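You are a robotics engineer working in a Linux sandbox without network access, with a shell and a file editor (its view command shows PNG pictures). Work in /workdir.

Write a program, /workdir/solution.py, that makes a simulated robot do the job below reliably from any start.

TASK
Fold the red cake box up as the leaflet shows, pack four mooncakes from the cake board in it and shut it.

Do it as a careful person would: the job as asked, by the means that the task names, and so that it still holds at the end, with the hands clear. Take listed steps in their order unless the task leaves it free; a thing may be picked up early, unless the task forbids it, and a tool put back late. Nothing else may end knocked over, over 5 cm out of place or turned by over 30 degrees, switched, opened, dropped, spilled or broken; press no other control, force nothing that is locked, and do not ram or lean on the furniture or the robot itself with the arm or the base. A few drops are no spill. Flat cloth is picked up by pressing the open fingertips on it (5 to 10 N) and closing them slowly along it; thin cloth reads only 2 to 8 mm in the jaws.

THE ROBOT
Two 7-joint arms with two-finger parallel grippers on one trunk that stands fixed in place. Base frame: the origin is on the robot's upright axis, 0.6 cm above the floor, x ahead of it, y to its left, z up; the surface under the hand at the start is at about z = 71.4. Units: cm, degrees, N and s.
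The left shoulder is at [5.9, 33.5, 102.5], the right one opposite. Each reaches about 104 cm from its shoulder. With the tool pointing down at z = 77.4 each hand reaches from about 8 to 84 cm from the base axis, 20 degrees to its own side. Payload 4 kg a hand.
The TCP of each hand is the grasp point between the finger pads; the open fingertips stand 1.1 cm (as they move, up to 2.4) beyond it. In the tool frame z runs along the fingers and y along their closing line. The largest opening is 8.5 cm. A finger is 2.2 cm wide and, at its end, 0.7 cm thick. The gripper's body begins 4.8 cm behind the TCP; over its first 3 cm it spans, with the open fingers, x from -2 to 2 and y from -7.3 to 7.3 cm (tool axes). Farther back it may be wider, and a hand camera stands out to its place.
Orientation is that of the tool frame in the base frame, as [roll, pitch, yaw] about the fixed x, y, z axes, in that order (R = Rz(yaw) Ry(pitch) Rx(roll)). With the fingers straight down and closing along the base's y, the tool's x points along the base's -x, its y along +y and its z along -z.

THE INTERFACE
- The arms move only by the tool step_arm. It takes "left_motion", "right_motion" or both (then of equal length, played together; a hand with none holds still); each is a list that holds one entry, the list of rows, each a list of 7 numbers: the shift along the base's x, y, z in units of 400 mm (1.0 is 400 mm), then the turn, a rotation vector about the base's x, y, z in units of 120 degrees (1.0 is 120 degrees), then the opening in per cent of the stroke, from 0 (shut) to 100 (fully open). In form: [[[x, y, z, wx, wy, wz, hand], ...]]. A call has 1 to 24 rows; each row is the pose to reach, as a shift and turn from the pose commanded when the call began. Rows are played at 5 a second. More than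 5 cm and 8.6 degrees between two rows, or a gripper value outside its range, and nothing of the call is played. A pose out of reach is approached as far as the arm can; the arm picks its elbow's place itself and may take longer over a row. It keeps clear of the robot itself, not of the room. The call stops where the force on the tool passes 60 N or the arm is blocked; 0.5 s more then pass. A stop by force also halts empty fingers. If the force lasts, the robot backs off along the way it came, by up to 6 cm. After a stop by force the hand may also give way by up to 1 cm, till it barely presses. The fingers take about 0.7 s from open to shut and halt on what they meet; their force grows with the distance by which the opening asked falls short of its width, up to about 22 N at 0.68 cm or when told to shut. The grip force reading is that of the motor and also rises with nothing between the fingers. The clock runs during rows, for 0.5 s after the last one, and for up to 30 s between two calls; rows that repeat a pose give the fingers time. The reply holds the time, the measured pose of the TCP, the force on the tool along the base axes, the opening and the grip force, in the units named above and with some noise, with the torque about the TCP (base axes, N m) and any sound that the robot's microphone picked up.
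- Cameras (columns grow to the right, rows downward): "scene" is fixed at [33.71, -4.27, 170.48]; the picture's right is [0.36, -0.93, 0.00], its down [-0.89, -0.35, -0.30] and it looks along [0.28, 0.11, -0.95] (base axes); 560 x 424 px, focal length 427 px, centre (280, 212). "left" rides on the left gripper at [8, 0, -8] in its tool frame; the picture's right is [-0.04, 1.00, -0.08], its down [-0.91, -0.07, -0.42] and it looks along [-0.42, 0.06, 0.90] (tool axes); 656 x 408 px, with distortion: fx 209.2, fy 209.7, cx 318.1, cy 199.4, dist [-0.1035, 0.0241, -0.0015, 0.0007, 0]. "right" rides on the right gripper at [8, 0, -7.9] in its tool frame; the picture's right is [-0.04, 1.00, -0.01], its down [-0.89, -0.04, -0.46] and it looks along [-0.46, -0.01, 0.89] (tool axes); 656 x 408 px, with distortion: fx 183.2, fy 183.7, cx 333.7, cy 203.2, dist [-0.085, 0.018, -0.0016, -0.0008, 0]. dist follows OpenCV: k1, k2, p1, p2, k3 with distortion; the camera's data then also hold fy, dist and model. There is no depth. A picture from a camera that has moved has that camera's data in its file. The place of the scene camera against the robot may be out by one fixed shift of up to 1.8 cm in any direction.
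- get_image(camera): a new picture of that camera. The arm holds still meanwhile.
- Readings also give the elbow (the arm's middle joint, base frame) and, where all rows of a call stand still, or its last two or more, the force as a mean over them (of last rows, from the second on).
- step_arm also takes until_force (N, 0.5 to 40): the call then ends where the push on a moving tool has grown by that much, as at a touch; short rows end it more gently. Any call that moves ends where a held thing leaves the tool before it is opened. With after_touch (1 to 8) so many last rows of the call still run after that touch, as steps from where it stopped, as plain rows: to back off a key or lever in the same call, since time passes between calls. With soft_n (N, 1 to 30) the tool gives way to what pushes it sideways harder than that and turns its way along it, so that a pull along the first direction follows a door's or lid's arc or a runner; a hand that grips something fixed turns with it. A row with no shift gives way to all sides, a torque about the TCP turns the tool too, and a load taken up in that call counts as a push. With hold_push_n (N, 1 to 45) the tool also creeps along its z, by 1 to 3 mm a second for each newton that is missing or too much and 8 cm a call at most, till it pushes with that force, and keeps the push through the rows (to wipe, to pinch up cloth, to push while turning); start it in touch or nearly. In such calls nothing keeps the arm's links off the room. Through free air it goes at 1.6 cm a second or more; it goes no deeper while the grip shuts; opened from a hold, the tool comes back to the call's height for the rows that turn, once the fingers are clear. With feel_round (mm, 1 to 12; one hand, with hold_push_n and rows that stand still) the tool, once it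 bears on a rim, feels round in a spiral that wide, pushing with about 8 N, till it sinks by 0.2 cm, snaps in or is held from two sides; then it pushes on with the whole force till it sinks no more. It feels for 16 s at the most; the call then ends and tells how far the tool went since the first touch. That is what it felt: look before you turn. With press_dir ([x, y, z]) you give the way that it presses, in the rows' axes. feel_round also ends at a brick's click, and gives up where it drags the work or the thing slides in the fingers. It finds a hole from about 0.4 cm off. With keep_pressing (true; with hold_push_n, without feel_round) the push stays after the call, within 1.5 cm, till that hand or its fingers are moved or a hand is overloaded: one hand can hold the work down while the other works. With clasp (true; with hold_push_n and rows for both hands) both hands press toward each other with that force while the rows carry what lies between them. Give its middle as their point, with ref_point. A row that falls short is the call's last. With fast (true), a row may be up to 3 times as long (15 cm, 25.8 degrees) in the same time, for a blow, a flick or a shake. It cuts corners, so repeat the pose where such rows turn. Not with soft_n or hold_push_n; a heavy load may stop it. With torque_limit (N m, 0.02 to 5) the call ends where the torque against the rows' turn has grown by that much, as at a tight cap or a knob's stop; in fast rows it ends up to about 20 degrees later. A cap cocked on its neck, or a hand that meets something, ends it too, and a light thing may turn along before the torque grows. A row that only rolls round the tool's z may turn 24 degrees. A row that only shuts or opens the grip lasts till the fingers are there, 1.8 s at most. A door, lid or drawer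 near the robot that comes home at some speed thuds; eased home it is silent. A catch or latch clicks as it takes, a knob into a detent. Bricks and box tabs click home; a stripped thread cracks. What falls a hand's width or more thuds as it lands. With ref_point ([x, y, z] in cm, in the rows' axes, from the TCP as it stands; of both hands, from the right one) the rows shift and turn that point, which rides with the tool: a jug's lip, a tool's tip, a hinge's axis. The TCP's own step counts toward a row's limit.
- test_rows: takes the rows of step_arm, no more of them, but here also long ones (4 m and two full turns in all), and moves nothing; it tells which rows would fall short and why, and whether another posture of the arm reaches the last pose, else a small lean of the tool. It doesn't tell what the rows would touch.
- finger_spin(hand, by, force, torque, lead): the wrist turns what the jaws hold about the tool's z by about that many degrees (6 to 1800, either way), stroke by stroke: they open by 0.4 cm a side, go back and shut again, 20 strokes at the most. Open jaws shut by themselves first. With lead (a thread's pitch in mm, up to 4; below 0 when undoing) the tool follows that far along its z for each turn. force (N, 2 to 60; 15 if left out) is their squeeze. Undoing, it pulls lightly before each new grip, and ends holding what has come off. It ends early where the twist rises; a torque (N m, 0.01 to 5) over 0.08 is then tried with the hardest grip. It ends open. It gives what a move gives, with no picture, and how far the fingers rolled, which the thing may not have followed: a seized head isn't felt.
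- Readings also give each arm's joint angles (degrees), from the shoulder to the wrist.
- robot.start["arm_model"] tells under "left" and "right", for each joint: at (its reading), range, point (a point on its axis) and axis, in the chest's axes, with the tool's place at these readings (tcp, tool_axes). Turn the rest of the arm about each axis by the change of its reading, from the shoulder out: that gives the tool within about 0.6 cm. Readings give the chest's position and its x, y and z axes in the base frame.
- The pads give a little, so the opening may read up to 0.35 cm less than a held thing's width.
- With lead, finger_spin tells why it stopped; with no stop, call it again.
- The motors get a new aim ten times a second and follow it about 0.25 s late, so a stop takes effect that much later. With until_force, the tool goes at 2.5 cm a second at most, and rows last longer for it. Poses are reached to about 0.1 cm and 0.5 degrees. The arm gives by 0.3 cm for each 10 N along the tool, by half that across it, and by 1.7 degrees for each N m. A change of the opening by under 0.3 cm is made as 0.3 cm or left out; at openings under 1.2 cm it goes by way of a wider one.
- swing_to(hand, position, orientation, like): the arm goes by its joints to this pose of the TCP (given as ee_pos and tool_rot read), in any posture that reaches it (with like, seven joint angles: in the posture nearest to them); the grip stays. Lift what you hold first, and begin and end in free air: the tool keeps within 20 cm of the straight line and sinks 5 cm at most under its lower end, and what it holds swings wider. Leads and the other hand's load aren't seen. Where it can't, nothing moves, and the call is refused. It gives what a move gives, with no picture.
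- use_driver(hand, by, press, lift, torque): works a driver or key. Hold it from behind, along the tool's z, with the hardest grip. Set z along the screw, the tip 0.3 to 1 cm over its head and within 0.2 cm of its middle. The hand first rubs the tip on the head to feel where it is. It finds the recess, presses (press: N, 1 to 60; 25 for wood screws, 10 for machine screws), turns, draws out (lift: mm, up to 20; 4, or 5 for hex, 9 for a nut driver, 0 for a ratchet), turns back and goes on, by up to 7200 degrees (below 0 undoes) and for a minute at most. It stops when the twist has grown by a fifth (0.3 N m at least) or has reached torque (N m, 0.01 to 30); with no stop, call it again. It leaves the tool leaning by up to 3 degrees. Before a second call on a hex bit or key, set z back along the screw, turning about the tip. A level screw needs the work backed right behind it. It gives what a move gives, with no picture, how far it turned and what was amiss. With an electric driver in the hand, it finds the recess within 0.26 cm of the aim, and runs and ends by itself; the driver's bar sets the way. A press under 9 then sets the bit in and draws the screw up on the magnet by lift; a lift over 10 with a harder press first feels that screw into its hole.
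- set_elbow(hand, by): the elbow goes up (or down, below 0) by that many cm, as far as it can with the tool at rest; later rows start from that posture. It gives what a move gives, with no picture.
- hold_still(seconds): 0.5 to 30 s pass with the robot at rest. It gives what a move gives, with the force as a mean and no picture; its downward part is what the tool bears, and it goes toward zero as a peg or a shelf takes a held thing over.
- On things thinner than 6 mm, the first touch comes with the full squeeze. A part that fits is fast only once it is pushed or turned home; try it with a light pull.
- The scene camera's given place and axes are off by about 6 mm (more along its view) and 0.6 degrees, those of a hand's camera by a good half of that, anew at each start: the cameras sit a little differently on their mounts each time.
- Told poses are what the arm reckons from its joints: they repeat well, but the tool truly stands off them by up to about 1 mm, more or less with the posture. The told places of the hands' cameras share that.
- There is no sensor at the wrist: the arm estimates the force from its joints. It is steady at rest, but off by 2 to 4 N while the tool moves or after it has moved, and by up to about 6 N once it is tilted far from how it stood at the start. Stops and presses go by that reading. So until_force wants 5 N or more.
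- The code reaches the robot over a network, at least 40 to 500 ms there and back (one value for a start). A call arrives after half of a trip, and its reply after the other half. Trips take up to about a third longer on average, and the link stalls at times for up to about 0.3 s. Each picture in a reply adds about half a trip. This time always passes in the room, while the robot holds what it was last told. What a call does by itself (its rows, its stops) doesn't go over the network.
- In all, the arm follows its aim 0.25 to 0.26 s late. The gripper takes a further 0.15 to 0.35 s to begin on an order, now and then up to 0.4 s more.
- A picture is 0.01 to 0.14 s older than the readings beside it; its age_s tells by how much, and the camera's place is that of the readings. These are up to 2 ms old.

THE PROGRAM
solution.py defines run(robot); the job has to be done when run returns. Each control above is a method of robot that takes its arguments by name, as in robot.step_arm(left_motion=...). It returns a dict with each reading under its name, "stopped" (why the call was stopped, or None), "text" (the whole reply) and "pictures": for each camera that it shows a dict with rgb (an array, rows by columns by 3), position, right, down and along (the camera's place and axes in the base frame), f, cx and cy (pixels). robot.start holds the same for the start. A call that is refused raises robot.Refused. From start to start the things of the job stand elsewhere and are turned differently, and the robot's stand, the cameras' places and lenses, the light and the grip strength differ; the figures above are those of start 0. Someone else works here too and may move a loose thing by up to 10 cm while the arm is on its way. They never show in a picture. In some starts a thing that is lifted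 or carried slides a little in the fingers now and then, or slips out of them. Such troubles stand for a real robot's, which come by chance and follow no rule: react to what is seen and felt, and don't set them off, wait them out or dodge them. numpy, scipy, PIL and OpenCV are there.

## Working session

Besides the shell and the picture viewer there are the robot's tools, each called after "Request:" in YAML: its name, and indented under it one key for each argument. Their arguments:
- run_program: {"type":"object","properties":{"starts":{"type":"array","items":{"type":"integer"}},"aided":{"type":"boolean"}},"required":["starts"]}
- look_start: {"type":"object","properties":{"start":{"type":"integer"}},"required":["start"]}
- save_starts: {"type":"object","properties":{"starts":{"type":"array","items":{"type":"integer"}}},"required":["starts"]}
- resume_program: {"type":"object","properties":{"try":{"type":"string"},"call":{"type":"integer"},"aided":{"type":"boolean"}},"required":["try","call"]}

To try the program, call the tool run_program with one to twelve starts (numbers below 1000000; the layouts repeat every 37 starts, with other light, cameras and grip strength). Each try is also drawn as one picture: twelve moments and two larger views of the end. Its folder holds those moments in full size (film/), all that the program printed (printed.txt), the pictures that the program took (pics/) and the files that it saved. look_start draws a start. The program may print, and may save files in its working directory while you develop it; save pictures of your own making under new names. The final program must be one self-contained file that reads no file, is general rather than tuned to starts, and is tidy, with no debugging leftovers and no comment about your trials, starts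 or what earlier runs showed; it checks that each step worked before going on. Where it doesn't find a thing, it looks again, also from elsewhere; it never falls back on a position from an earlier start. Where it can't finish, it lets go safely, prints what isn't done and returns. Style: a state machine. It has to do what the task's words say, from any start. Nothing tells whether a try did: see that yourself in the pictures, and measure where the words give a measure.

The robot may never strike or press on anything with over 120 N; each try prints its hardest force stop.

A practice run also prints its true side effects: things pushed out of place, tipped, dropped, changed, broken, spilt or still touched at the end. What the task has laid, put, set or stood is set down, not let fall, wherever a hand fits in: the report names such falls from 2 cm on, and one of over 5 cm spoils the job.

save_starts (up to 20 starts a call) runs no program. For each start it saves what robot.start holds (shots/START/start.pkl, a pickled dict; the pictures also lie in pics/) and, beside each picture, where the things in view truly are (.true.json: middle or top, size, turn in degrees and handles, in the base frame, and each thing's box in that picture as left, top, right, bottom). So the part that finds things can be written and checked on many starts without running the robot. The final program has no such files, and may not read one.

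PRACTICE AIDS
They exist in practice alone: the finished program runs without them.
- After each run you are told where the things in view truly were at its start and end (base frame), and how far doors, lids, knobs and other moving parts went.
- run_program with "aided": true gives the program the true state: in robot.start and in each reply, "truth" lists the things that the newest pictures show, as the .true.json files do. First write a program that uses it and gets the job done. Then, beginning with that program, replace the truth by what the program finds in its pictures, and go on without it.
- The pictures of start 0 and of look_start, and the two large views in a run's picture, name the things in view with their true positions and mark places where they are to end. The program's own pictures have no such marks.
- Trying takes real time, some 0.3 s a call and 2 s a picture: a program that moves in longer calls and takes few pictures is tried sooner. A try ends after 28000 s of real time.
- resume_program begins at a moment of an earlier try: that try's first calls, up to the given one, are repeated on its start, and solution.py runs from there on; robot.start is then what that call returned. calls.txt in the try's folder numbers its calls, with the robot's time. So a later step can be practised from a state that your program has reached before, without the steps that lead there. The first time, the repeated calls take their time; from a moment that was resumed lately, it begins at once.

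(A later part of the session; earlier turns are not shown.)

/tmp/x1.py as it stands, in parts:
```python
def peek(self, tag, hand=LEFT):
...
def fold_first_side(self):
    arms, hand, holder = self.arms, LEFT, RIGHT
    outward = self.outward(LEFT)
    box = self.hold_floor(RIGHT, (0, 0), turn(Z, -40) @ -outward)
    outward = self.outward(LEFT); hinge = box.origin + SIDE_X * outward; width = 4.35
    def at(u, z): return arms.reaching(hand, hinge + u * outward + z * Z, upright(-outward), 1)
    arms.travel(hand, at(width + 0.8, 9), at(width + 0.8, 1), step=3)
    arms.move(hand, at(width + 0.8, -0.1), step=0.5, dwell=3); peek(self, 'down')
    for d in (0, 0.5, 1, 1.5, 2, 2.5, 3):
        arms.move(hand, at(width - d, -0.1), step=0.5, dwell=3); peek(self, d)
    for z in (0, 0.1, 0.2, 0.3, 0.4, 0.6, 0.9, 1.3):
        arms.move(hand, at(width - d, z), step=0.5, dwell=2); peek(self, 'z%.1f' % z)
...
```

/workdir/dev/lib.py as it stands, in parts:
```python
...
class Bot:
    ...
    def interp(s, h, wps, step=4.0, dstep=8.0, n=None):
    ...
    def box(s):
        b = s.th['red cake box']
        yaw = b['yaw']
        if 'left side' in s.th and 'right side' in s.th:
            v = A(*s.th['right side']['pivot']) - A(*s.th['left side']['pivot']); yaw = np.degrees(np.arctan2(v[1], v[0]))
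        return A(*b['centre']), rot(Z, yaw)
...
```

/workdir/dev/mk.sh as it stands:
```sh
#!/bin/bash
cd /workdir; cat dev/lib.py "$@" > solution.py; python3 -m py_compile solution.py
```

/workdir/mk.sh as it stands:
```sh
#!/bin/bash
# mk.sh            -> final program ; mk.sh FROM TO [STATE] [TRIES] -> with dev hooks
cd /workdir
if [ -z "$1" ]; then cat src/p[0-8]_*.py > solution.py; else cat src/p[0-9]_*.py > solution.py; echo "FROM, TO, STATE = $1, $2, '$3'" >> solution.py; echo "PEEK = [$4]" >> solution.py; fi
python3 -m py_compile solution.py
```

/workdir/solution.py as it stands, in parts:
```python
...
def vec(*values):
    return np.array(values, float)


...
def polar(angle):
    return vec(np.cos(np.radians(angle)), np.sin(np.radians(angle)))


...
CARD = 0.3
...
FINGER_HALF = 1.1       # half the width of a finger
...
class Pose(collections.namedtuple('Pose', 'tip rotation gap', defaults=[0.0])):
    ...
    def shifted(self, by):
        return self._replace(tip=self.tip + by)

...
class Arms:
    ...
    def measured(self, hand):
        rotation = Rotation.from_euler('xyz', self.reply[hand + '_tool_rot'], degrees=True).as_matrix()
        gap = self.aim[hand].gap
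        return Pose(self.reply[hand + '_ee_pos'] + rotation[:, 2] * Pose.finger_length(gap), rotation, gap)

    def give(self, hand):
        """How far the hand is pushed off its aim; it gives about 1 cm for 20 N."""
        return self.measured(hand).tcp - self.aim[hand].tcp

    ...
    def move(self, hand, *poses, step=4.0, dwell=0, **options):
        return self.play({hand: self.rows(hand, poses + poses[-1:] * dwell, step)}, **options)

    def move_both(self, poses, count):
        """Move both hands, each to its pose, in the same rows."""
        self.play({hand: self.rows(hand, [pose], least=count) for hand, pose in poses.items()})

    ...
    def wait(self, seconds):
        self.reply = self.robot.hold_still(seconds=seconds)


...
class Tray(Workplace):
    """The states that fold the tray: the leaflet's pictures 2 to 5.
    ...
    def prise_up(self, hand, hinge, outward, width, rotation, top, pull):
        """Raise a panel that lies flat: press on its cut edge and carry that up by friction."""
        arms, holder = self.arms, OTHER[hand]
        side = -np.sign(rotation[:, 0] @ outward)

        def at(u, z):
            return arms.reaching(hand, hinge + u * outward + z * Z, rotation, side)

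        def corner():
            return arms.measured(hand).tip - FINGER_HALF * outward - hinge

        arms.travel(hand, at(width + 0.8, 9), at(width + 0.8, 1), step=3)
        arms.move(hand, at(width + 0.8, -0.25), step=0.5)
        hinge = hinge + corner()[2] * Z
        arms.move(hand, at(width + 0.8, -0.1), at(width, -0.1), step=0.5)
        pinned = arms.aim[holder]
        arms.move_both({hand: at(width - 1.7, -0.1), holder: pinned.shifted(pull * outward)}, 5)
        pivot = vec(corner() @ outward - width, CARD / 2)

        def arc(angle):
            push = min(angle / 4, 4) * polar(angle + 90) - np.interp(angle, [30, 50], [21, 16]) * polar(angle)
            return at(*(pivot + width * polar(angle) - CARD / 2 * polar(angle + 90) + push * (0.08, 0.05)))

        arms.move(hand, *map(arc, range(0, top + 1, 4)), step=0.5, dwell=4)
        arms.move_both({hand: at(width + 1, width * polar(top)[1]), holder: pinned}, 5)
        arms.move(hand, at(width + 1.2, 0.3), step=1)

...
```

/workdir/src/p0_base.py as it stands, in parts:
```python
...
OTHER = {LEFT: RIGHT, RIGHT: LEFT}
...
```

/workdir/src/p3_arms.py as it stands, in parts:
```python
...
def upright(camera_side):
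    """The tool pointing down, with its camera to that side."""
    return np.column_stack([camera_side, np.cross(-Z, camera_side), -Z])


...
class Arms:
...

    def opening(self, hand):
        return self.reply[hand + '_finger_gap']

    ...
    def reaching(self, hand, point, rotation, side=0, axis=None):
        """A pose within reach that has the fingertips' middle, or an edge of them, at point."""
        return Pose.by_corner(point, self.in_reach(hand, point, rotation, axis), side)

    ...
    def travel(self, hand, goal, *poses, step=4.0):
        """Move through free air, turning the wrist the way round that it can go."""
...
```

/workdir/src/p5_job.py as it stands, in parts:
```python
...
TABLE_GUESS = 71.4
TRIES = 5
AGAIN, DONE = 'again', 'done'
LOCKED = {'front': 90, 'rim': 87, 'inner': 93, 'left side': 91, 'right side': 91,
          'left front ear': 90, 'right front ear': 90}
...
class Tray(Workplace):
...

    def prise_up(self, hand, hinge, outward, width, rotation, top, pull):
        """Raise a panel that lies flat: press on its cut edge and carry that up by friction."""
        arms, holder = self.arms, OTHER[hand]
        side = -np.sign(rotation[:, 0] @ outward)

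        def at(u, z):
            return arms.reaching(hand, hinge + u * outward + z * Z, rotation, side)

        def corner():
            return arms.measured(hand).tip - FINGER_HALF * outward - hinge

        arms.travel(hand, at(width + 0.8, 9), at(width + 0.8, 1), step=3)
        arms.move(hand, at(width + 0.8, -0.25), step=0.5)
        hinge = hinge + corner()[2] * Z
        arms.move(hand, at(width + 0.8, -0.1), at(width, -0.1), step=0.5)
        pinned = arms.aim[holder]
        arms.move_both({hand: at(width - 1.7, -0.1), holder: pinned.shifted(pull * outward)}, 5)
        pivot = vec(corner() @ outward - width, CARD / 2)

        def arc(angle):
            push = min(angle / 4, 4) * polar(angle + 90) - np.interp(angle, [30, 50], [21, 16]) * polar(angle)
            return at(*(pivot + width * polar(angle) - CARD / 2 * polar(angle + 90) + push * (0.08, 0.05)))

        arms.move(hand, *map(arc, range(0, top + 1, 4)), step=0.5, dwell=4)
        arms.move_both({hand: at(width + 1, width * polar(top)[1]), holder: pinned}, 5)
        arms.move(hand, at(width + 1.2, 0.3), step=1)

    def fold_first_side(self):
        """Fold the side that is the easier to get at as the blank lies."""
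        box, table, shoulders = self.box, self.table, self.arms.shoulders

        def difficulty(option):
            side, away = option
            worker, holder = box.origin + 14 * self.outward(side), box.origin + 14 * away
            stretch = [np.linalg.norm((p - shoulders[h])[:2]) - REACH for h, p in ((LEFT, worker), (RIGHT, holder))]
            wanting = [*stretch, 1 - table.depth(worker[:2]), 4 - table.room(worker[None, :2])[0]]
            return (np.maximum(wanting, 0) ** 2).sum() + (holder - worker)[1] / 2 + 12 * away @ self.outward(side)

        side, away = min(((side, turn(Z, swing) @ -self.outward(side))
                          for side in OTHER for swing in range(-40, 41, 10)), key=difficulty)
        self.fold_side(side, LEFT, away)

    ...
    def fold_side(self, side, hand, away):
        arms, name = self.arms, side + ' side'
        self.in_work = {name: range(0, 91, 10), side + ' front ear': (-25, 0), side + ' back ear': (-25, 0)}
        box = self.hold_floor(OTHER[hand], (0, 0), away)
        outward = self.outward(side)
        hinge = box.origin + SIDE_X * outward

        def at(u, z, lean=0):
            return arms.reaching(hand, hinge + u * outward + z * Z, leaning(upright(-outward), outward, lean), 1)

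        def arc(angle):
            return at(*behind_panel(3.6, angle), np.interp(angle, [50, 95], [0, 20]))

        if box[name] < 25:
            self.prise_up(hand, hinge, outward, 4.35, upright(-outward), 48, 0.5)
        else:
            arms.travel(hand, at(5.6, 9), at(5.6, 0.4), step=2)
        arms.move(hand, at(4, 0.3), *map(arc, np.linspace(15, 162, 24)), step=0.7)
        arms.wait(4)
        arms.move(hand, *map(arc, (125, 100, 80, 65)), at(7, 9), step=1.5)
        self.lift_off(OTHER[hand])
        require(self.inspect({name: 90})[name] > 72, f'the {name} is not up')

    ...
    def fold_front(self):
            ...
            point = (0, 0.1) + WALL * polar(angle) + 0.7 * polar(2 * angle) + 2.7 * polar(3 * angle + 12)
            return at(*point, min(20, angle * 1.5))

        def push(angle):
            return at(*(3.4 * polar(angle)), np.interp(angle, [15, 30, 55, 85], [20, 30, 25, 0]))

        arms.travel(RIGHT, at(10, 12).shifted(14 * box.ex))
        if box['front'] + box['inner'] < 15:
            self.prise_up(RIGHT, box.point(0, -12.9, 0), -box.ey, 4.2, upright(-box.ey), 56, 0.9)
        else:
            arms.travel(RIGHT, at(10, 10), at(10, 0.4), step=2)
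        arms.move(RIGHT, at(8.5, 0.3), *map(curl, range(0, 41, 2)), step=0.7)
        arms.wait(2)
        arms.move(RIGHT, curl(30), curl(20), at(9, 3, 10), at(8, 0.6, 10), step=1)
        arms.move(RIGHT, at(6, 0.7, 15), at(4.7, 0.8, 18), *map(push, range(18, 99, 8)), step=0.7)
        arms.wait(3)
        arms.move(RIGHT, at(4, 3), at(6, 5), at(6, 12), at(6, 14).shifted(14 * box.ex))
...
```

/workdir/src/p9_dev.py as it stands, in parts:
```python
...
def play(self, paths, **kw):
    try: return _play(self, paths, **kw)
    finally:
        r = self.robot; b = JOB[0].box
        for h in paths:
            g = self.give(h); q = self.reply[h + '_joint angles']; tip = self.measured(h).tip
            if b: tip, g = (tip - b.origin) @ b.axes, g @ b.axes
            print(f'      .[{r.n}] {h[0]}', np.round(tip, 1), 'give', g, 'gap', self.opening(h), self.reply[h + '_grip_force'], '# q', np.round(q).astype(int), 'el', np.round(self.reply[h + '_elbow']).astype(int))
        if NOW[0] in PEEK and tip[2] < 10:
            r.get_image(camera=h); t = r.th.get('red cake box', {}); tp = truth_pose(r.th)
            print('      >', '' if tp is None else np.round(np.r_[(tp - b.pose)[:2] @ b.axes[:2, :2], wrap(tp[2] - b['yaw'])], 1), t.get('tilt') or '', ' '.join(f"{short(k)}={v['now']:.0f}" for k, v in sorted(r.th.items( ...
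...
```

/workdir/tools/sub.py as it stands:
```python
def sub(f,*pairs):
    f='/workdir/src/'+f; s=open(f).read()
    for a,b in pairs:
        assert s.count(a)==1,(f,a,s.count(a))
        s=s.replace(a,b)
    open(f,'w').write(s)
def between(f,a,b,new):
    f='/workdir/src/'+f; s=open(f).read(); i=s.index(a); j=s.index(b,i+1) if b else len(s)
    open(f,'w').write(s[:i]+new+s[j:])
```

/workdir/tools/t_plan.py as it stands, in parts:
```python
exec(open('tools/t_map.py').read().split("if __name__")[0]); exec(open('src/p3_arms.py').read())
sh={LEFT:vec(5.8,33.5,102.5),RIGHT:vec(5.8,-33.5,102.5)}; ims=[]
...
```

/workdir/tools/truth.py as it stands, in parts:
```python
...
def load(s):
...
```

```bash
cd /workdir && python3 - <<'E'
s=open('/tmp/x1.py').read()
a=s.index("    arms.move(hand, at(width + 0.8, -0.1), step=0.5, dwell=3)")
s=s[:a]+"""    pinned = arms.aim[holder]
    for d, pull, step in ((0.6, 0.3, 0.05), (1.1, 1.2, 0.3), (0.85, 0.7, 0.05), (1.1, 1.2, 0.15), (1.6, 2, 0.3)):
        arms.move(hand, at(width + 1.2, 0.5), at(width + 1.2, -0.1), at(width, -0.1), step=0.5)
        arms.move_both({hand: at(width - d, -0.1), holder: pinned.shifted(pull * outward)}, 5); arms.wait(0.5); peek(self, f'press {d} {pull} {step}')
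        for z in ((0.2, 0.3, 0.4, 0.5, 0.7) if step < 0.1 else (0.8,)):
            arms.move(hand, at(width - d, z), step=step, dwell=2); peek(self, 'z%.1f' % z)
        arms.move_both({hand: at(width + 1, 0.8), holder: pinned}, 5)
        arms.move(hand, at(width + 1, 1.5), at(width - 1.5, 1.5), at(width - 1.5, -0.5), at(width - 1.5, 1.5), at(width + 1.2, 1.5), step=0.5)
Tray.fold_first_side = fold_first_side
"""
open('/tmp/x2.py','w').write(s)
E
./mk.sh 3 3 086_start147:3:3; cat /tmp/x2.py >> solution.py
```

```text
(no output)
```

Request:
resume_program:
  try: "086_start147"
  call: 26
  aided: true

```text
start 147: the program ran to its end; ended at 140 s after 64 calls; force stops 0; side effects: cake box is still touched; picture: runs/088_start147/film.png
truly, at the start (base frame, cm): red cake box middle [62.0, 17.1, 71.7], turned -33.0 degrees; mooncake middle [87.9, -9.5, 74.0], turned 94.0 degrees; red cake box inside top [62.1, 17.3, 71.9], turned -33.0 degrees; mooncake middle [75.4, -10.5, 74.0], turned 77.0 degrees; mooncake middle [81.1, -3.1, 74.0], turned 70.0 degrees; mooncake middle [81.9, -19.2, 74.0], turned 166.0 degrees; red cake box left side middle [53.8, 22.5, 71.7], turned to 0.0 degrees (shut 90.0, open 0.0); red cake box left back ear middle [59.4, 31.1, 71.7], turned to 0.0 degrees (shut 90.0, open 0.0); red cake box back wall middle [67.6, 25.8, 71.7], turned to -0.0 degrees (shut 90.0, open 0.0); red cake box left front ear middle [48.0, 13.7, 71.7], turned to -0.0 degrees (shut 90.0, open 0.0); red cake box front wall middle [56.3, 8.5, 71.7], turned to -0.0 degrees (shut 90.0, open 0.0); red cake box wall top middle [54.9, 6.4, 71.7], turned to -0.0 degrees (shut 90.0, open 0.0); red cake box left lid wing middle [65.8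, 39.0, 71.7], turned to 0.0 degrees (shut 90.0, open 0.0); red cake box right side middle [70.2, 11.7, 71.7], turned to 0.0 degrees (shut 90.0, open 0.0); red cake box inner wall middle [53.6, 4.4, 71.7], turned to 0.0 degrees (shut 90.0, open 0.0); red cake box lid middle [73.0, 33.9, 71.7], turned to 0.0 degrees (shut 90.0, open 0.0)
truly, at the end (base frame, cm): red cake box middle [63.1, 17.1, 71.7], turned -33.0 degrees; mooncake middle [87.9, -9.5, 74.0], turned 94.0 degrees; red cake box inside top [63.2, 17.2, 71.9], turned -33.0 degrees; mooncake middle [75.4, -10.5, 74.0], turned 77.0 degrees; mooncake middle [81.1, -3.1, 74.0], turned 70.0 degrees; mooncake middle [81.9, -19.2, 74.0], turned 166.0 degrees; red cake box left side middle [54.9, 22.5, 71.7], turned to -0.0 degrees (shut 90.0, open 0.0); red cake box front wall middle [57.4, 8.4, 71.7], turned to 0.0 degrees (shut 90.0, open 0.0); red cake box right side middle [71.3, 11.7, 71.7], turned to 0.0 degrees (shut 90.0, open 0.0); red cake box back wall middle [68.8, 25.7, 71.7], turned to 0.0 degrees (shut 90.0, open 0.0); red cake box left front ear middle [49.1, 13.7, 71.7], turned to 0.1 degrees (shut 90.0, open 0.0); red cake box wall top middle [56.0, 6.4, 71.7], turned to -0.0 degrees (shut 90.0, open 0.0); red cake box left back ear middle [60.6, 31.0, 71.7], turned to 0.1 degrees (shut 90.0, open 0.0); red cake box right front ear middle [65.5, 2.9, 71.7], turned to 0.0 degrees (shut 90.0, open 0.0); red cake box inner wall middle [54.7, 4.3, 71.7], turned to -0.0 degrees (shut 90.0, open 0.0); red cake box right back ear middle [76.9, 20.2, 71.7], turned to 0.0 degrees (shut 90.0, open 0.0)
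truly, parts that move: red cake box left side turns from 90 (shut) to 0 (open) degrees: 0 at the start, 0 to 6.2 on the way, -0 at the end; red cake box left back ear turns from 90 (shut) to 0 (open) degrees: 0 at the start, 0 to 0.1 on the way, 0.1 at the end; red cake box back wall turns from 90 (shut) to 0 (open) degrees: -0 at the start, -0 to -0 on the way, 0 at the end; red cake box left front ear turns from 90 (shut) to 0 (open) degrees: -0 at the start, -0 to 0.1 on the way, 0.1 at the end; red cake box front wall turns from 90 (shut) to 0 (open) degrees: -0 at the start, -0 to -0 on the way, 0 at the end; red cake box wall top turns from 90 (shut) to 0 (open) degrees: -0 at the start, -0 to -0 on the way, -0 at the end; red cake box left lid wing turns from 90 (shut) to 0 (open) degrees: 0 at the start, 0 to 0 on the way, 0 at the end; red cake box right side turns from 90 (shut) to 0 (open) degrees: 0 at the start, 0 to 0 on the way, 0 at the end
```

```bash
cd /workdir && grep -E '>>|Error' runs/088_start147/printed.txt | cut -c1-170
```

```text
>> press 0.6 0.3 0.05 tip [-12.98  -0.01] give [-0.45  0.09] F [-10.   4.] tilt 0.7 | hold 0.09 [0.51 1.81] [ 1. 17.] | box 0.05 [0.0, 0.0]
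>> z0.2 tip [-12.95   0.04] give [-0.42 -0.16] F [-7. -1.] tilt 0.7 | hold 0.1 [0.52 1.81] [ 2. 18.] | box 0.11 [0.7, 0.0]
>> z0.3 tip [-12.93   0.14] give [-0.4  -0.16] F [-6. -2.] tilt 0.7 | hold 0.11 [0.53 1.81] [ 2. 18.] | box 0.13 [2.2, 0.0]
>> z0.4 tip [-12.94   0.25] give [-0.41 -0.15] F [-6. -2.] tilt 0.7 | hold 0.11 [0.53 1.81] [ 2. 18.] | box 0.13 [2.8, 0.0]
>> z0.5 tip [-12.92   0.32] give [-0.39 -0.18] F [-6. -2.] tilt 0.7 | hold 0.12 [0.54 1.81] [ 2. 18.] | box 0.13 [3.0, 0.0]
>> z0.7 tip [-12.48   0.67] give [ 0.02 -0.03] F [-0. -0.] tilt -0.0 | hold 0.12 [0.54 1.81] [ 2. 18.] | box 0.12 [1.2, 0.0]
>> press 1.1 1.2 0.3 tip [-12.94  -0.02] give [-0.89  0.08] F [-17.   7.] tilt 1.1 | hold 0.11 [1.4  1.83] [ 8. 16.] | box 0.12 [-0.0, 0.0]
>> z0.8 tip [-12.9    0.45] give [-0.85 -0.35] F [-13.  -2.] tilt 1.3 | hold 0.1 [1.39 1.83] [ 8. 16.] | box 0.12 [6.2, 0.0]
>> press 0.85 0.7 0.05 tip [-13.07   0.02] give [-0.78  0.12] F [-13.   8.] tilt 1.0 | hold -0.04 [0.77 1.8 ] [ 4. 17.] | box -0.05 [-0.0, 0.0]
>> z0.2 tip [-13.02   0.02] give [-0.72 -0.18] F [-11.   2.] tilt 1.1 | hold 0.02 [0.83 1.8 ] [ 5. 17.] | box 0.05 [0.0, 0.0]
>> z0.3 tip [-13.01   0.06] give [-0.72 -0.24] F [-10.   0.] tilt 1.0 | hold 0.04 [0.85 1.81] [ 5. 17.] | box 0.05 [0.8, 0.0]
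>> z0.4 tip [-13.02   0.14] give [-0.73 -0.26] F [-10.  -0.] tilt 1.0 | hold 0.04 [0.85 1.81] [ 5. 17.] | box 0.05 [1.9, 0.0]
>> z0.5 tip [-12.99   0.2 ] give [-0.7 -0.3] F [-9. -1.] tilt 1.1 | hold 0.05 [0.85 1.81] [ 5. 17.] | box 0.05 [2.9, 0.0]
>> z0.7 tip [-12.96   0.43] give [-0.67 -0.27] F [-9. -1.] tilt 1.0 | hold 0.05 [0.85 1.81] [ 5. 17.] | box 0.05 [5.7, 0.0]
>> press 1.1 1.2 0.15 tip [-12.99   0.  ] give [-0.94  0.1 ] F [-15.   8.] tilt 1.1 | hold 0.05 [1.34 1.82] [ 9. 15.] | box 0.06 [-0.0, 0.0]
>> z0.8 tip [-12.95   0.45] give [-0.89 -0.35] F [-12.  -3.] tilt 1.3 | hold 0.05 [1.34 1.82] [ 9. 16.] | box 0.06 [6.0, 0.0]
>> press 1.6 2 0.3 tip [-12.65   0.  ] give [-1.09  0.1 ] F [-18.   9.] tilt 1.4 | hold -0.79 [1.3  1.82] [10. 15.] | box 0.41 [0.0, 0.0]
>> z0.8 tip [-12.58   0.43] give [-1.02 -0.37] F [-15.  -2.] tilt 1.6 | hold -0.76 [1.33 1.82] [10. 16.] | box 0.43 [5.7, 0.0]
```

```bash
cd /workdir && python3 - <<'E'
s=open('/tmp/x1.py').read()
a=s.index("    arms.move(hand, at(width + 0.8, -0.1), step=0.5, dwell=3)")
s=s[:a]+"""    pinned = arms.aim[holder]
    def corner(): return arms.measured(hand).tip - FINGER_HALF * outward - hinge
    def arc(angle):
        push = min(angle / 4, 4) * polar(angle + 90) - np.interp(angle, [30, 50], [21, 16]) * polar(angle)
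        return at(*(pivot + width * polar(angle) - CARD / 2 * polar(angle + 90) + push * (0.08, 0.05)))
    for groups in ([(0, 4, 8), (12,), (16,), (20,), (24,), (32,), (40,), (48,)], [(0,), (4,), (8,), (12,), (16,), (20,), (24,), (32,), (40,), (48,)]):
        arms.move(hand, at(width + 1.2, 0.5), at(width + 1.2, -0.1), at(width, -0.1), step=0.5)
        arms.move_both({hand: at(width - 1.7, -0.1), holder: pinned.shifted(0.5 * outward)}, 5); peek(self, 'press')
        pivot = vec(corner() @ outward - width, CARD / 2)
        for g in groups:
            arms.move(hand, *map(arc, g), step=0.5, dwell=2); peek(self, g)
            if abs(arms.give(hand) @ outward) < 0.15: break
        else: return
        arms.move_both({hand: at(width + 1, 3), holder: pinned}, 5)
        arms.move(hand, at(width - 2, 3), at(width - 2, -0.5), at(width - 2, 1.5), at(width + 1.2, 1.5), step=0.5)
Tray.fold_first_side = fold_first_side
"""
open('/tmp/x3.py','w').write(s)
E
./mk.sh 3 3 086_start147:3:3; cat /tmp/x3.py >> solution.py
```

```text
(no output)
```

Request:
resume_program:
  try: "086_start147"
  call: 26
  aided: true

```text
start 147: the program ran to its end; ended at 101 s after 46 calls; force stops 0; side effects: cake box is still touched; picture: runs/089_start147/film.png
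truly, at the start (base frame, cm): red cake box middle [62.0, 17.1, 71.7], turned -33.0 degrees; mooncake middle [87.9, -9.5, 74.0], turned 94.0 degrees; red cake box inside top [62.1, 17.3, 71.9], turned -33.0 degrees; mooncake middle [75.4, -10.5, 74.0], turned 77.0 degrees; mooncake middle [81.1, -3.1, 74.0], turned 70.0 degrees; mooncake middle [81.9, -19.2, 74.0], turned 166.0 degrees; red cake box left side middle [53.8, 22.5, 71.7], turned to 0.0 degrees (shut 90.0, open 0.0); red cake box left back ear middle [59.4, 31.1, 71.7], turned to 0.0 degrees (shut 90.0, open 0.0); red cake box back wall middle [67.6, 25.8, 71.7], turned to -0.0 degrees (shut 90.0, open 0.0); red cake box left front ear middle [48.0, 13.7, 71.7], turned to -0.0 degrees (shut 90.0, open 0.0); red cake box front wall middle [56.3, 8.5, 71.7], turned to -0.0 degrees (shut 90.0, open 0.0); red cake box wall top middle [54.9, 6.4, 71.7], turned to -0.0 degrees (shut 90.0, open 0.0); red cake box left lid wing middle [65.8, 39.0, 71.7], turned to 0.0 degrees (shut 90.0, open 0.0); red cake box right side middle [70.2, 11.7, 71.7], turned to 0.0 degrees (shut 90.0, open 0.0); red cake box inner wall middle [53.6, 4.4, 71.7], turned to 0.0 degrees (shut 90.0, open 0.0); red cake box lid middle [73.0, 33.9, 71.7], turned to 0.0 degrees (shut 90.0, open 0.0)
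truly, at the end (base frame, cm): red cake box middle [63.2, 17.1, 71.7], turned -33.0 degrees; mooncake middle [87.9, -9.5, 74.0], turned 94.0 degrees; red cake box inside top [63.2, 17.2, 71.9], turned -33.0 degrees; mooncake middle [75.4, -10.5, 74.0], turned 77.0 degrees; mooncake middle [81.1, -3.1, 74.0], turned 70.0 degrees; mooncake middle [81.9, -19.2, 74.0], turned 166.0 degrees; red cake box left side middle [54.9, 22.4, 71.7], turned to -0.0 degrees (shut 90.0, open 0.0); red cake box front wall middle [57.5, 8.4, 71.7], turned to 0.0 degrees (shut 90.0, open 0.0); red cake box right side middle [71.4, 11.7, 71.7], turned to 0.0 degrees (shut 90.0, open 0.0); red cake box back wall middle [68.8, 25.7, 71.7], turned to 0.0 degrees (shut 90.0, open 0.0); red cake box wall top middle [56.1, 6.3, 71.7], turned to -0.0 degrees (shut 90.0, open 0.0); red cake box left front ear middle [49.2, 13.6, 71.7], turned to 0.1 degrees (shut 90.0, open 0.0); red cake box left back ear middle [60.6, 31.0, 71.7], turned to 0.1 degrees (shut 90.0, open 0.0); red cake box right front ear middle [65.6, 2.9, 71.7], turned to 0.0 degrees (shut 90.0, open 0.0); red cake box inner wall middle [54.8, 4.3, 71.7], turned to -0.0 degrees (shut 90.0, open 0.0); red cake box right back ear middle [77.0, 20.3, 71.7], turned to 0.1 degrees (shut 90.0, open 0.0)
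truly, parts that move: red cake box left side turns from 90 (shut) to 0 (open) degrees: 0 at the start, 0 to 14 on the way, -0 at the end; red cake box left back ear turns from 90 (shut) to 0 (open) degrees: 0 at the start, 0 to 0.1 on the way, 0.1 at the end; red cake box back wall turns from 90 (shut) to 0 (open) degrees: -0 at the start, -0 to -0 on the way, 0 at the end; red cake box left front ear turns from 90 (shut) to 0 (open) degrees: -0 at the start, -0 to 0.1 on the way, 0.1 at the end; red cake box front wall turns from 90 (shut) to 0 (open) degrees: -0 at the start, -0 to -0 on the way, 0 at the end; red cake box wall top turns from 90 (shut) to 0 (open) degrees: -0 at the start, -0 to -0 on the way, -0 at the end; red cake box left lid wing turns from 90 (shut) to 0 (open) degrees: 0 at the start, 0 to 0 on the way, 0 at the end; red cake box right side turns from 90 (shut) to 0 (open) degrees: 0 at the start, 0 to 0 on the way, 0 at the end
```

```bash
cd /workdir && grep -E '>>|Error' runs/089_start147/printed.txt | cut -c1-170
```

```text
>> press tip [-12.54   0.  ] give [-1.09  0.1 ] F [-16.   7.] tilt 1.2 | hold 0.48 [1.05 1.8 ] [ 6. 16.] | box 0.47 [-0.0, 0.0]
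>> (0, 4, 8) tip [-12.02   0.11] give [-1.13 -0.45] F [-14.  -2.] tilt 1.4 | hold 0.69 [1.25 1.81] [ 8. 15.] | box 1.02 [1.7, 0.0]
>> (12,) tip [-11.96   0.37] give [-1.12 -0.47] F [-14.  -3.] tilt 1.5 | hold 0.72 [1.28 1.81] [ 9. 15.] | box 1.05 [5.0, 0.0]
>> (16,) tip [-11.92   0.61] give [-1.14 -0.5 ] F [-15.  -3.] tilt 1.5 | hold 0.73 [1.29 1.81] [ 9. 15.] | box 1.05 [7.9, 0.0]
>> (20,) tip [-11.86   0.83] give [-1.15 -0.5 ] F [-15.  -3.] tilt 1.6 | hold 0.76 [1.32 1.81] [ 9. 15.] | box 1.07 [11.0, 0.0]
>> (24,) tip [-11.8    1.04] give [-1.17 -0.5 ] F [-15.  -4.] tilt 1.6 | hold 0.79 [1.35 1.82] [ 9. 15.] | box 1.09 [13.9, 0.0]
>> (32,) tip [-10.48   1.91] give [-0.08 -0.04] F [-0. -1.] tilt -0.1 | hold 0.13 [0.72 1.81] [ 3. 17.] | box 0.49 [0.1, 0.0]
>> press tip [-12.23  -0.02] give [-0.79  0.08] F [-14.   6.] tilt 0.8 | hold 0.4 [0.97 1.8 ] [ 6. 16.] | box 0.78 [-0.0, 0.0]
>> (0,) tip [-11.62   0.  ] give [-1.02 -0.  ] F [-16.   7.] tilt 1.2 | hold 0.69 [1.26 1.83] [ 8. 15.] | box 1.37 [-0.0, 0.0]
>> (4,) tip [-11.62   0.  ] give [-1.01 -0.28] F [-15.   3.] tilt 1.3 | hold 0.69 [1.26 1.83] [ 8. 15.] | box 1.38 [-0.0, 0.0]
>> (8,) tip [-11.6    0.13] give [-1.03 -0.43] F [-14.  -1.] tilt 1.3 | hold 0.69 [1.26 1.83] [ 8. 15.] | box 1.4 [1.6, 0.0]
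>> (12,) tip [-11.6    0.43] give [-1.07 -0.41] F [-13.  -2.] tilt 1.3 | hold 0.7 [1.26 1.83] [ 8. 15.] | box 1.41 [5.8, 0.0]
>> (16,) tip [-11.51   0.61] give [-1.05 -0.5 ] F [-14.  -3.] tilt 1.4 | hold 0.74 [1.3  1.83] [ 8. 16.] | box 1.48 [8.0, 0.0]
>> (20,) tip [-11.47   0.86] give [-1.08 -0.47] F [-14.  -4.] tilt 1.5 | hold 0.74 [1.3  1.83] [ 8. 15.] | box 1.5 [11.5, 0.0]
>> (24,) tip [-11.45   1.04] give [-1.13 -0.5 ] F [-13.  -4.] tilt 1.6 | hold 0.75 [1.31 1.83] [ 9. 16.] | box 1.5 [14.0, 0.0]
>> (32,) tip [-10.1    1.97] give [-0.02  0.02] F [ 0. -0.] tilt -0.1 | hold 0.17 [0.75 1.79] [ 3. 16.] | box 0.93 [0.0, 0.0]
```

```bash
cd /workdir && python3 - <<'E'
exec(open('tools/sub.py').read())
s=open('src/p5_job.py').read()
a=s.index("    def prise_up("); b=s.index("    def fold_first_side")
s=s[:a]+'''    def prise_up(self, hand, hinge, outward, width, rotation):
        """Raise a panel that lies flat: press on its cut edge and carry that up by friction.

        The other hand, which pins the box, bears down harder meanwhile and pulls against the push.
        """
        arms, holder = self.arms, OTHER[hand]
        side = -np.sign(rotation[:, 0] @ outward)

        def at(u, z):
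            return arms.reaching(hand, hinge + u * outward + z * Z, rotation, side)

        def corner():
            return arms.measured(hand).tip - FINGER_HALF * outward - hinge

        arms.travel(hand, at(width + 0.8, 9), at(width + 0.8, 1), step=3)
        arms.move(hand, at(width + 0.8, -0.25), step=0.5)
        hinge = hinge + corner()[2] * Z
        pinned = arms.aim[holder]
        firm = pinned.shifted((1 - FIRM / np.clip(arms.load(holder), FIRM / 2, FIRM)) * arms.give(holder) * Z)
        arms.move_both({hand: at(width + 0.3, -0.1), holder: firm}, 4)
        arms.move_both({hand: at(width - 2.3, -0.1), holder: firm.shifted(1.6 * outward)}, 7)
        edge = corner() @ outward
        arms.move(hand, at(edge - 2.2, 0), at(edge - 2.7, 2), at(edge - 2.5, 3), step=0.25, dwell=4)
        arms.move_both({hand: at(width + 1, 3.4), holder: pinned}, 5)
        arms.move(hand, at(width + 1.2, 0.3), step=1)

'''+s[b:]
open('src/p5_job.py','w').write(s)
sub('p5_job.py',("upright(-outward), 48, 0.5)","upright(-outward))"),("upright(-box.ey), 56, 0.9)","upright(-box.ey))"),
("TRIES = 5\n","TRIES = 5\nFIRM = 38   # N; the press that keeps the box from sliding while a flat panel is prised up\n"))
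sub('p3_arms.py',("    def opening(self, hand):","""    def load(self, hand):
        \"\"\"The force with which the hand bears down.\"\"\"
        return self.reply[hand + '_contact_force'][2]

    def opening(self, hand):"""))
sub('p9_dev.py',("self.reply[h + '_grip_force'], '# q'","self.reply[h + '_grip_force'], 'F', np.round(vec(*self.reply[h + '_contact_force']) @ (b.axes if b else np.eye(3))).astype(int), '# q'"))
E
./mk.sh 0 5
```

```text
(no output)
```

Request:
run_program:
  starts: [147,142,141]
  aided: true

```text
start 147: the program ran to its end; ended at 205 s after 104 calls; force stops 0; side effects: none; picture: runs/090_start147/film.png
truly, at the start (base frame, cm): red cake box middle [62.0, 17.1, 71.7], turned -33.0 degrees; mooncake middle [87.9, -9.5, 74.0], turned 94.0 degrees; red cake box inside top [62.1, 17.3, 71.9], turned -33.0 degrees; mooncake middle [75.4, -10.5, 74.0], turned 77.0 degrees; mooncake middle [81.1, -3.1, 74.0], turned 70.0 degrees; mooncake middle [81.9, -19.2, 74.0], turned 166.0 degrees; red cake box left side middle [53.8, 22.5, 71.7], turned to 0.0 degrees (shut 90.0, open 0.0); red cake box left back ear middle [59.4, 31.1, 71.7], turned to 0.0 degrees (shut 90.0, open 0.0); red cake box back wall middle [67.6, 25.8, 71.7], turned to -0.0 degrees (shut 90.0, open 0.0); red cake box left front ear middle [48.0, 13.7, 71.7], turned to -0.0 degrees (shut 90.0, open 0.0); red cake box front wall middle [56.3, 8.5, 71.7], turned to -0.0 degrees (shut 90.0, open 0.0); red cake box wall top middle [54.9, 6.4, 71.7], turned to -0.0 degrees (shut 90.0, open 0.0); red cake box left lid wing middle [65.8, 39.0, 71.7], turned to 0.0 degrees (shut 90.0, open 0.0); red cake box right side middle [70.2, 11.7, 71.7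], turned to 0.0 degrees (shut 90.0, open 0.0); red cake box inner wall middle [53.6, 4.4, 71.7], turned to 0.0 degrees (shut 90.0, open 0.0); red cake box lid middle [73.0, 33.9, 71.7], turned to 0.0 degrees (shut 90.0, open 0.0)
truly, at the end (base frame, cm): red cake box middle [67.1, 19.1, 71.7], turned -35.0 degrees; mooncake middle [87.9, -9.5, 74.0], turned 94.0 degrees; red cake box inside top [67.2, 19.2, 71.9], turned -35.0 degrees; mooncake middle [75.4, -10.5, 74.0], turned 77.0 degrees; mooncake middle [81.1, -3.1, 74.0], turned 70.0 degrees; mooncake middle [81.9, -19.2, 74.0], turned 166.0 degrees; red cake box left side middle [59.0, 24.7, 71.7], turned to 0.0 degrees (shut 90.0, open 0.0); red cake box front wall middle [61.2, 10.6, 71.7], turned to 0.1 degrees (shut 90.0, open 0.0); red cake box right side middle [75.1, 13.5, 71.7], turned to 0.0 degrees (shut 90.0, open 0.0); red cake box wall top middle [59.8, 8.6, 71.7], turned to -0.0 degrees (shut 90.0, open 0.0); red cake box right front ear middle [69.1, 4.9, 71.7], turned to 0.0 degrees (shut 90.0, open 0.0); red cake box inner wall middle [58.4, 6.5, 71.7], turned to -0.0 degrees (shut 90.0, open 0.0); red cake box left front ear middle [53.0, 16.0, 71.7], turned to 0.1 degrees (shut 90.0, open 0.0); red cake box left back ear middle [64.9, 33.1, 71.7], turned to 0.1 degrees (shut 90.0, open 0.0); red cake box back wall middle [73.0, 27.6, 71.7], turned to -0.0 degrees (shut 90.0, open 0.0); red cake box right back ear middle [81.0, 21.9, 71.7], turned to 0.0 degrees (shut 90.0, open 0.0)
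truly, parts that move: red cake box left side turns from 90 (shut) to 0 (open) degrees: 0 at the start, 0 to 0 on the way, 0 at the end; red cake box left back ear turns from 90 (shut) to 0 (open) degrees: 0 at the start, 0 to 0.1 on the way, 0.1 at the end; red cake box back wall turns from 90 (shut) to 0 (open) degrees: -0 at the start, -0 to -0 on the way, -0 at the end; red cake box left front ear turns from 90 (shut) to 0 (open) degrees: -0 at the start, -0 to 0.1 on the way, 0.1 at the end; red cake box front wall turns from 90 (shut) to 0 (open) degrees: -0 at the start, -0 to 0.1 on the way, 0.1 at the end; red cake box wall top turns from 90 (shut) to 0 (open) degrees: -0 at the start, -0 to -0 on the way, -0 at the end; red cake box left lid wing turns from 90 (shut) to 0 (open) degrees: 0 at the start, 0 to 0 on the way, 0 at the end; red cake box right side turns from 90 (shut) to 0 (open) degrees: 0 at the start, 0 to 0 on the way, 0 at the end

start 142: the program ran to its end; ended at 314 s after 146 calls; force stops 0; side effects: none; picture: runs/090_start142/film.png
truly, at the start (base frame, cm): red cake box middle [64.0, 21.0, 72.0], turned 36.0 degrees; mooncake middle [87.4, -12.2, 74.5], turned 177.0 degrees; red cake box inside top [63.9, 21.2, 72.1], turned 36.0 degrees; mooncake middle [79.4, -4.5, 74.5], turned -68.0 degrees; mooncake middle [85.9, -6.2, 74.5], turned -21.0 degrees; mooncake middle [77.9, -15.9, 74.5], turned 171.0 degrees; red cake box back wall middle [57.9, 29.4, 72.0], turned to -0.0 degrees (shut 90.0, open 0.0); red cake box left back ear middle [50.1, 23.6, 72.0], turned to 0.0 degrees (shut 90.0, open 0.0); red cake box lid middle [52.2, 37.3, 72.0], turned to 0.0 degrees (shut 90.0, open 0.0); red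 cake box left lid wing middle [44.9, 32.4, 72.0], turned to 0.0 degrees (shut 90.0, open 0.0); red cake box right back ear middle [65.9, 35.1, 72.0], turned to 0.0 degrees (shut 90.0, open 0.0); red cake box left side middle [56.1, 15.3, 72.0], turned to 0.0 degrees (shut 90.0, open 0.0); red cake box right lid wing middle [59.2, 42.8, 72.0], turned to 0.0 degrees (shut 90.0, open 0.0); red cake box right side middle [72.0, 26.8, 72.0], turned to 0.0 degrees (shut 90.0, open 0.0); red cake box lid flap middle [46.7, 44.9, 72.0], turned to 0.0 degrees (shut 90.0, open 0.0); red cake box front wall middle [70.1, 12.7, 72.0], turned to -0.0 degrees (shut 90.0, open 0.0)
truly, at the end (base frame, cm): red cake box middle [52.6, 23.1, 72.0], turned -104.0 degrees; mooncake middle [87.4, -12.2, 74.5], turned 177.0 degrees; red cake box inside top [52.8, 23.1, 72.1], turned -104.0 degrees; mooncake middle [79.4, -4.5, 74.5], turned -68.0 degrees; mooncake middle [85.9, -6.2, 74.5], turned -21.0 degrees; mooncake middle [77.9, -15.9, 74.5], turned 171.0 degrees; red cake box right side middle [50.7, 15.5, 74.1], turned to 84.0 degrees (shut 90.0, open 0.0); red cake box right back ear middle [60.6, 12.7, 74.1], turned to -10.4 degrees (shut 90.0, open 0.0); red cake box left front ear middle [44.4, 33.8, 74.1], turned to -11.4 degrees (shut 90.0, open 0.0); red cake box left side middle [54.5, 30.8, 74.1], turned to 84.4 degrees (shut 90.0, open 0.0); red cake box right front ear middle [40.4, 17.5, 74.1], turned to -10.4 degrees (shut 90.0, open 0.0); red cake box left back ear middle [64.5, 28.8, 74.1], turned to -11.5 degrees (shut 90.0, open 0.0); red cake box right lid wing middle [70.3, 9.7, 72.0], turned to 0.0 degrees (shut 90.0, open 0.0); red cake box back wall middle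 [62.6, 20.7, 72.0], turned to -0.0 degrees (shut 90.0, open 0.0); red cake box front wall middle [42.6, 25.6, 72.0], turned to 0.0 degrees (shut 90.0, open 0.0); red cake box wall top middle [40.1, 26.2, 72.0], turned to 0.0 degrees (shut 90.0, open 0.0)
truly, parts that move: red cake box back wall turns from 90 (shut) to 0 (open) degrees: -0 at the start, -0.6 to 0.1 on the way, -0 at the end; red cake box left back ear turns from 90 (shut) to 0 (open) degrees: 0 at the start, -27.9 to 0.1 on the way, -11.5 at the end; red cake box lid turns from 90 (shut) to 0 (open) degrees: 0 at the start, 0 to 0 on the way, 0 at the end; red cake box left lid wing turns from 90 (shut) to 0 (open) degrees: 0 at the start, 0 to 0 on the way, 0 at the end; red cake box right back ear turns from 90 (shut) to 0 (open) degrees: 0 at the start, -27.2 to 0.1 on the way, -10.4 at the end; red cake box left side turns from 90 (shut) to 0 (open) degrees: 0 at the start, 0 to 146.6 on the way, 84.4 at the end; red cake box right lid wing turns from 90 (shut) to 0 (open) degrees: 0 at the start, 0 to 0 on the way, 0 at the end; red cake box right side turns from 90 (shut) to 0 (open) degrees: 0 at the start, 0 to 145.9 on the way, 84 at the end

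start 141: the program ran to its end; ended at 189 s after 86 calls; force stops 0; side effects: none; picture: runs/090_start141/film.png
truly, at the start (base frame, cm): red cake box middle [48.4, 5.1, 71.5], turned -22.0 degrees; mooncake middle [45.7, -27.0, 73.8], turned -10.0 degrees; red cake box inside top [48.4, 5.2, 71.6], turned -22.0 degrees; mooncake middle [51.1, -20.7, 73.8], turned 149.0 degrees; mooncake middle [51.9, -32.4, 73.8], turned 1.0 degrees; mooncake middle [57.8, -21.7, 73.8], turned -73.0 degrees; red cake box back wall middle [52.3, 14.6, 71.5], turned to -0.0 degrees (shut 90.0, open 0.0); red cake box right side middle [57.5, 1.4, 71.5], turned to 0.0 degrees (shut 90.0, open 0.0); red cake box right back ear middle [61.3, 10.9, 71.5], turned to 0.0 degrees (shut 90.0, open 0.0); red cake box left side middle [39.3, 8.8, 71.5], turned to 0.0 degrees (shut 90.0, open 0.0); red cake box left back ear middle [43.2, 18.3, 71.5], turned to 0.0 degrees (shut 90.0, open 0.0); red cake box front wall middle [44.5, -4.5, 71.5], turned to -0.0 degrees (shut 90.0, open 0.0); red cake box lid middle [55.9, 23.7, 71.5], turned to 0.0 degrees (shut 90.0, open 0.0); red cake box right front ear middle [53.5, -8.4, 71.5], turned to -0.0 degrees (shut 90.0, open 0.0); red cake box right lid wing middle [64.2, 20.7, 71.5], turned to 0.0 degrees (shut 90.0, open 0.0); red cake box wall top middle [43.6, -6.8, 71.5], turned to -0.0 degrees (shut 90.0, open 0.0)
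truly, at the end (base frame, cm): red cake box middle [52.0, 3.5, 71.5], turned -89.0 degrees; mooncake middle [45.7, -27.0, 73.8], turned -10.0 degrees; red cake box inside top [52.1, 3.5, 71.7], turned -89.0 degrees; mooncake middle [51.1, -20.7, 73.8], turned 149.0 degrees; mooncake middle [51.9, -32.4, 73.8], turned 1.0 degrees; mooncake middle [57.8, -21.7, 73.8], turned -73.0 degrees; red cake box left side middle [51.8, 11.4, 73.7], turned to 85.0 degrees (shut 90.0, open 0.0); cake board middle [51.8, -26.4, 72.0], turned -117.0 degrees; red cake box right side middle [52.1, -4.2, 73.7], turned to 87.8 degrees (shut 90.0, open 0.0); red cake box right front ear middle [41.9, -5.6, 73.6], turned to -26.8 degrees (shut 90.0, open 0.0); red cake box left front ear middle [41.3, 11.8, 73.6], turned to -14.7 degrees (shut 90.0, open 0.0); red cake box left back ear middle [62.0, 12.2, 73.6], turned to -14.7 degrees (shut 90.0, open 0.0); red cake box right back ear middle [62.1, -5.1, 73.6], turned to -26.8 degrees (shut 90.0, open 0.0); red cake box front wall middle [41.6, 3.3, 71.5], turned to 0.1 degrees (shut 90.0, open 0.0); red cake box back wall middle [62.3, 3.7, 71.5], turned to -0.0 degrees (shut 90.0, open 0.0); red cake box wall top middle [39.1, 3.3, 71.5], turned to -0.0 degrees (shut 90.0, open 0.0)
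truly, parts that move: red cake box back wall turns from 90 (shut) to 0 (open) degrees: -0 at the start, -0.2 to -0 on the way, -0 at the end; red cake box right side turns from 90 (shut) to 0 (open) degrees: 0 at the start, 0 to 153.7 on the way, 87.8 at the end; red cake box right back ear turns from 90 (shut) to 0 (open) degrees: 0 at the start, -56 to 0.1 on the way, -26.8 at the end; red cake box left side turns from 90 (shut) to 0 (open) degrees: 0 at the start, 0 to 148.3 on the way, 85 at the end; red cake box left back ear turns from 90 (shut) to 0 (open) degrees: 0 at the start, -35 to 0.1 on the way, -14.7 at the end; red cake box front wall turns from 90 (shut) to 0 (open) degrees: -0 at the start, -0 to 0.1 on the way, 0.1 at the end; red cake box lid turns from 90 (shut) to 0 (open) degrees: 0 at the start, 0 to 0 on the way, 0 at the end; red cake box right front ear turns from 90 (shut) to 0 (open) degrees: -0 at the start, -56 to 0.3 on the way, -26.8 at the end
```

```bash
cd /workdir && f(){ sed 's/ # q.*//; s/gap [0-9.]* [0-9.]* //; s/^ *//' | cut -c1-150; }; for s in 147 142 141; do echo "#### $s"; grep Setback runs/090_start$s/printed.txt | uniq -c | cut -c1-170; sed -n '/=== 3/,$p' runs/090_start$s/printed.txt | f | sed -n '6p;10,17p'; done; for s in 142 141; do echo; sed -n '/=== 5/,$p' runs/090_start$s/printed.txt | f | sed -n '10,17p'; done
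```

```text
#### 147
      4 Setback at "fold one side up": stopped in row 7 (right hand): the arm was blocked; the commanded pose is now the measured one
      1 Setback at "fold one side up": stopped in row 4 (right hand): the arm was blocked (hand on something outside); the commanded pose is now the measured one
.[31] r [0.1 0.3 0.3] give [0.13 0.27 1.8 ] F [-2 -4 18]
.[35] l [-13.4  -0.   -0. ] give [-0.02 -0.04  0.1 ] F [-1  0  0]
.[35] r [0.1 0.3 0.3] give [0.28 0.59 3.57] F [ -3 -11  38]
[36] !! stopped in row 7 (right hand): the arm was blocked; the commanded pose is now the measured one
.[36] l [-12.7   0.    0.1] give [0. 0. 0.] F [-1 -1  3]
.[36] r [0.3 0.5 0.4] give [0. 0. 0.] F [ 0 -1  1]
Setback at "fold one side up": stopped in row 7 (right hand): the arm was blocked; the commanded pose is now the measured one
.[37] l [-12.3  -0.   16.8] give [-0.   -0.08 -0.06] F [-1 -1 -1]
.[38] r [ 2.7 -2.1 16.7] give [-0.04  0.02 -0.18] F [-1  0 -3]
#### 142
      2 Setback at "fold one side up": the right side is not up
.[31] r [0.4 0.  0.3] give [0.31 0.01 1.83] F [-10  -1  17]
.[35] l [13.4  0.   0. ] give [0.04 0.04 0.08] F [4 0 1]
.[35] r [0.4 0.1 0.3] give [0.71 0.07 3.63] F [-17  -3  35]
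.[36] l [10.7 -0.   0.3] give [-0.06 -0.02  0.41] F [4 1 6]
.[36] r [1.9 0.2 0.3] give [0.56 0.22 3.61] F [-20  -1  35]
.[38] l [ 8.1 -0.   3. ] give [-0.07  0.   -0.  ] F [0 0 1]
.[39] l [14.1  0.   3.4] give [0.02 0.02 0.02] F [ 0  0 -1]
.[39] r [0.6 0.  0.4] give [0.86 0.04 1.83] F [ 4  1 12]
.[40] l [14.2  0.   0.3] give [-0.09  0.04  0.02] F [-1  0  1]
#### 141
.[31] r [0.  0.1 0.3] give [0.06 0.08 1.79] F [-3 -5 30]
.[36] l [-13.5  -0.   -0. ] give [-0.1  -0.05  0.1 ] F [-1 -2  5]
.[36] r [0.1 0.2 0.3] give [0.08 0.18 2.23] F [-4 -5 37]
.[37] l [-13.    0.    0.1] give [-2.05 -0.01  0.16] F [-30  -4  16]
.[37] r [0.1 0.2 0.3] give [1.62 0.18 2.27] F [13 -3 34]
.[38] l [-11.4   0.1   2.9] give [-0.92  0.08 -0.07] F [-16  -2   4]
.[39] l [-14.1  -0.1   3.4] give [-0.   -0.08 -0.  ] F [ 2  1 -1]
.[39] r [0.2 0.3 0.3] give [0.22 0.35 1.83] F [-2 -1 29]
.[40] l [-14.3  -0.    0.3] give [-0.04 -0.01  0.01] F [1 0 2]

.[132] l [-13.4  -0.    0. ] give [-0.03 -0.04  0.11] F [-3  1  2]
.[132] r [-0.2  0.2  0.3] give [-0.49  0.32  3.6 ] F [16 -7 41]
.[133] l [-13.5  -0.1   0.2] give [-2.55 -0.1   0.3 ] F [-34   2   1]
.[133] r [-1.2  0.5  0.3] give [0.09 0.62 3.62] F [27 -7 40]
.[134] l [-11.7  -0.1   3.5] give [-0.76 -0.06  0.53] F [-12  -2   9]
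.[135] l [-14.   -0.    3.4] give [ 0.06 -0.02 -0.03] F [-1 -1  1]
.[135] r [-0.6  0.3  0.4] give [-0.83  0.4   1.84] F [-4  2 11]
.[136] l [-14.2  -0.1   0.2] give [ 0.14 -0.09 -0.09] F [-1 -1  2]

.[72] r [13.4 -0.1 -0. ] give [ 0.01 -0.07  0.12] F [1 0 3]
.[72] l [0.1 0.  0.3] give [0.07 0.09 1.96] F [ -7 -11  39]
.[73] r [13.1 -0.1  0. ] give [ 2.21 -0.03  0.17] F [29 -3 10]
.[73] l [0.7 0.3 0.3] give [-0.84  0.36  1.95] F [-19 -10  42]
.[74] r [11.6  0.   3.3] give [0.94 0.04 0.38] F [14 -1 11]
.[75] r [14.1 -0.   3.4] give [ 0.02 -0.02  0.01] F [-3  1  1]
.[75] l [0.8 0.3 0.3] give [0.75 0.4  1.79] F [ 5 -3 30]
.[76] r [14.3 -0.1  0.2] give [-0.03 -0.09 -0.05] F [-2  0  0]
```

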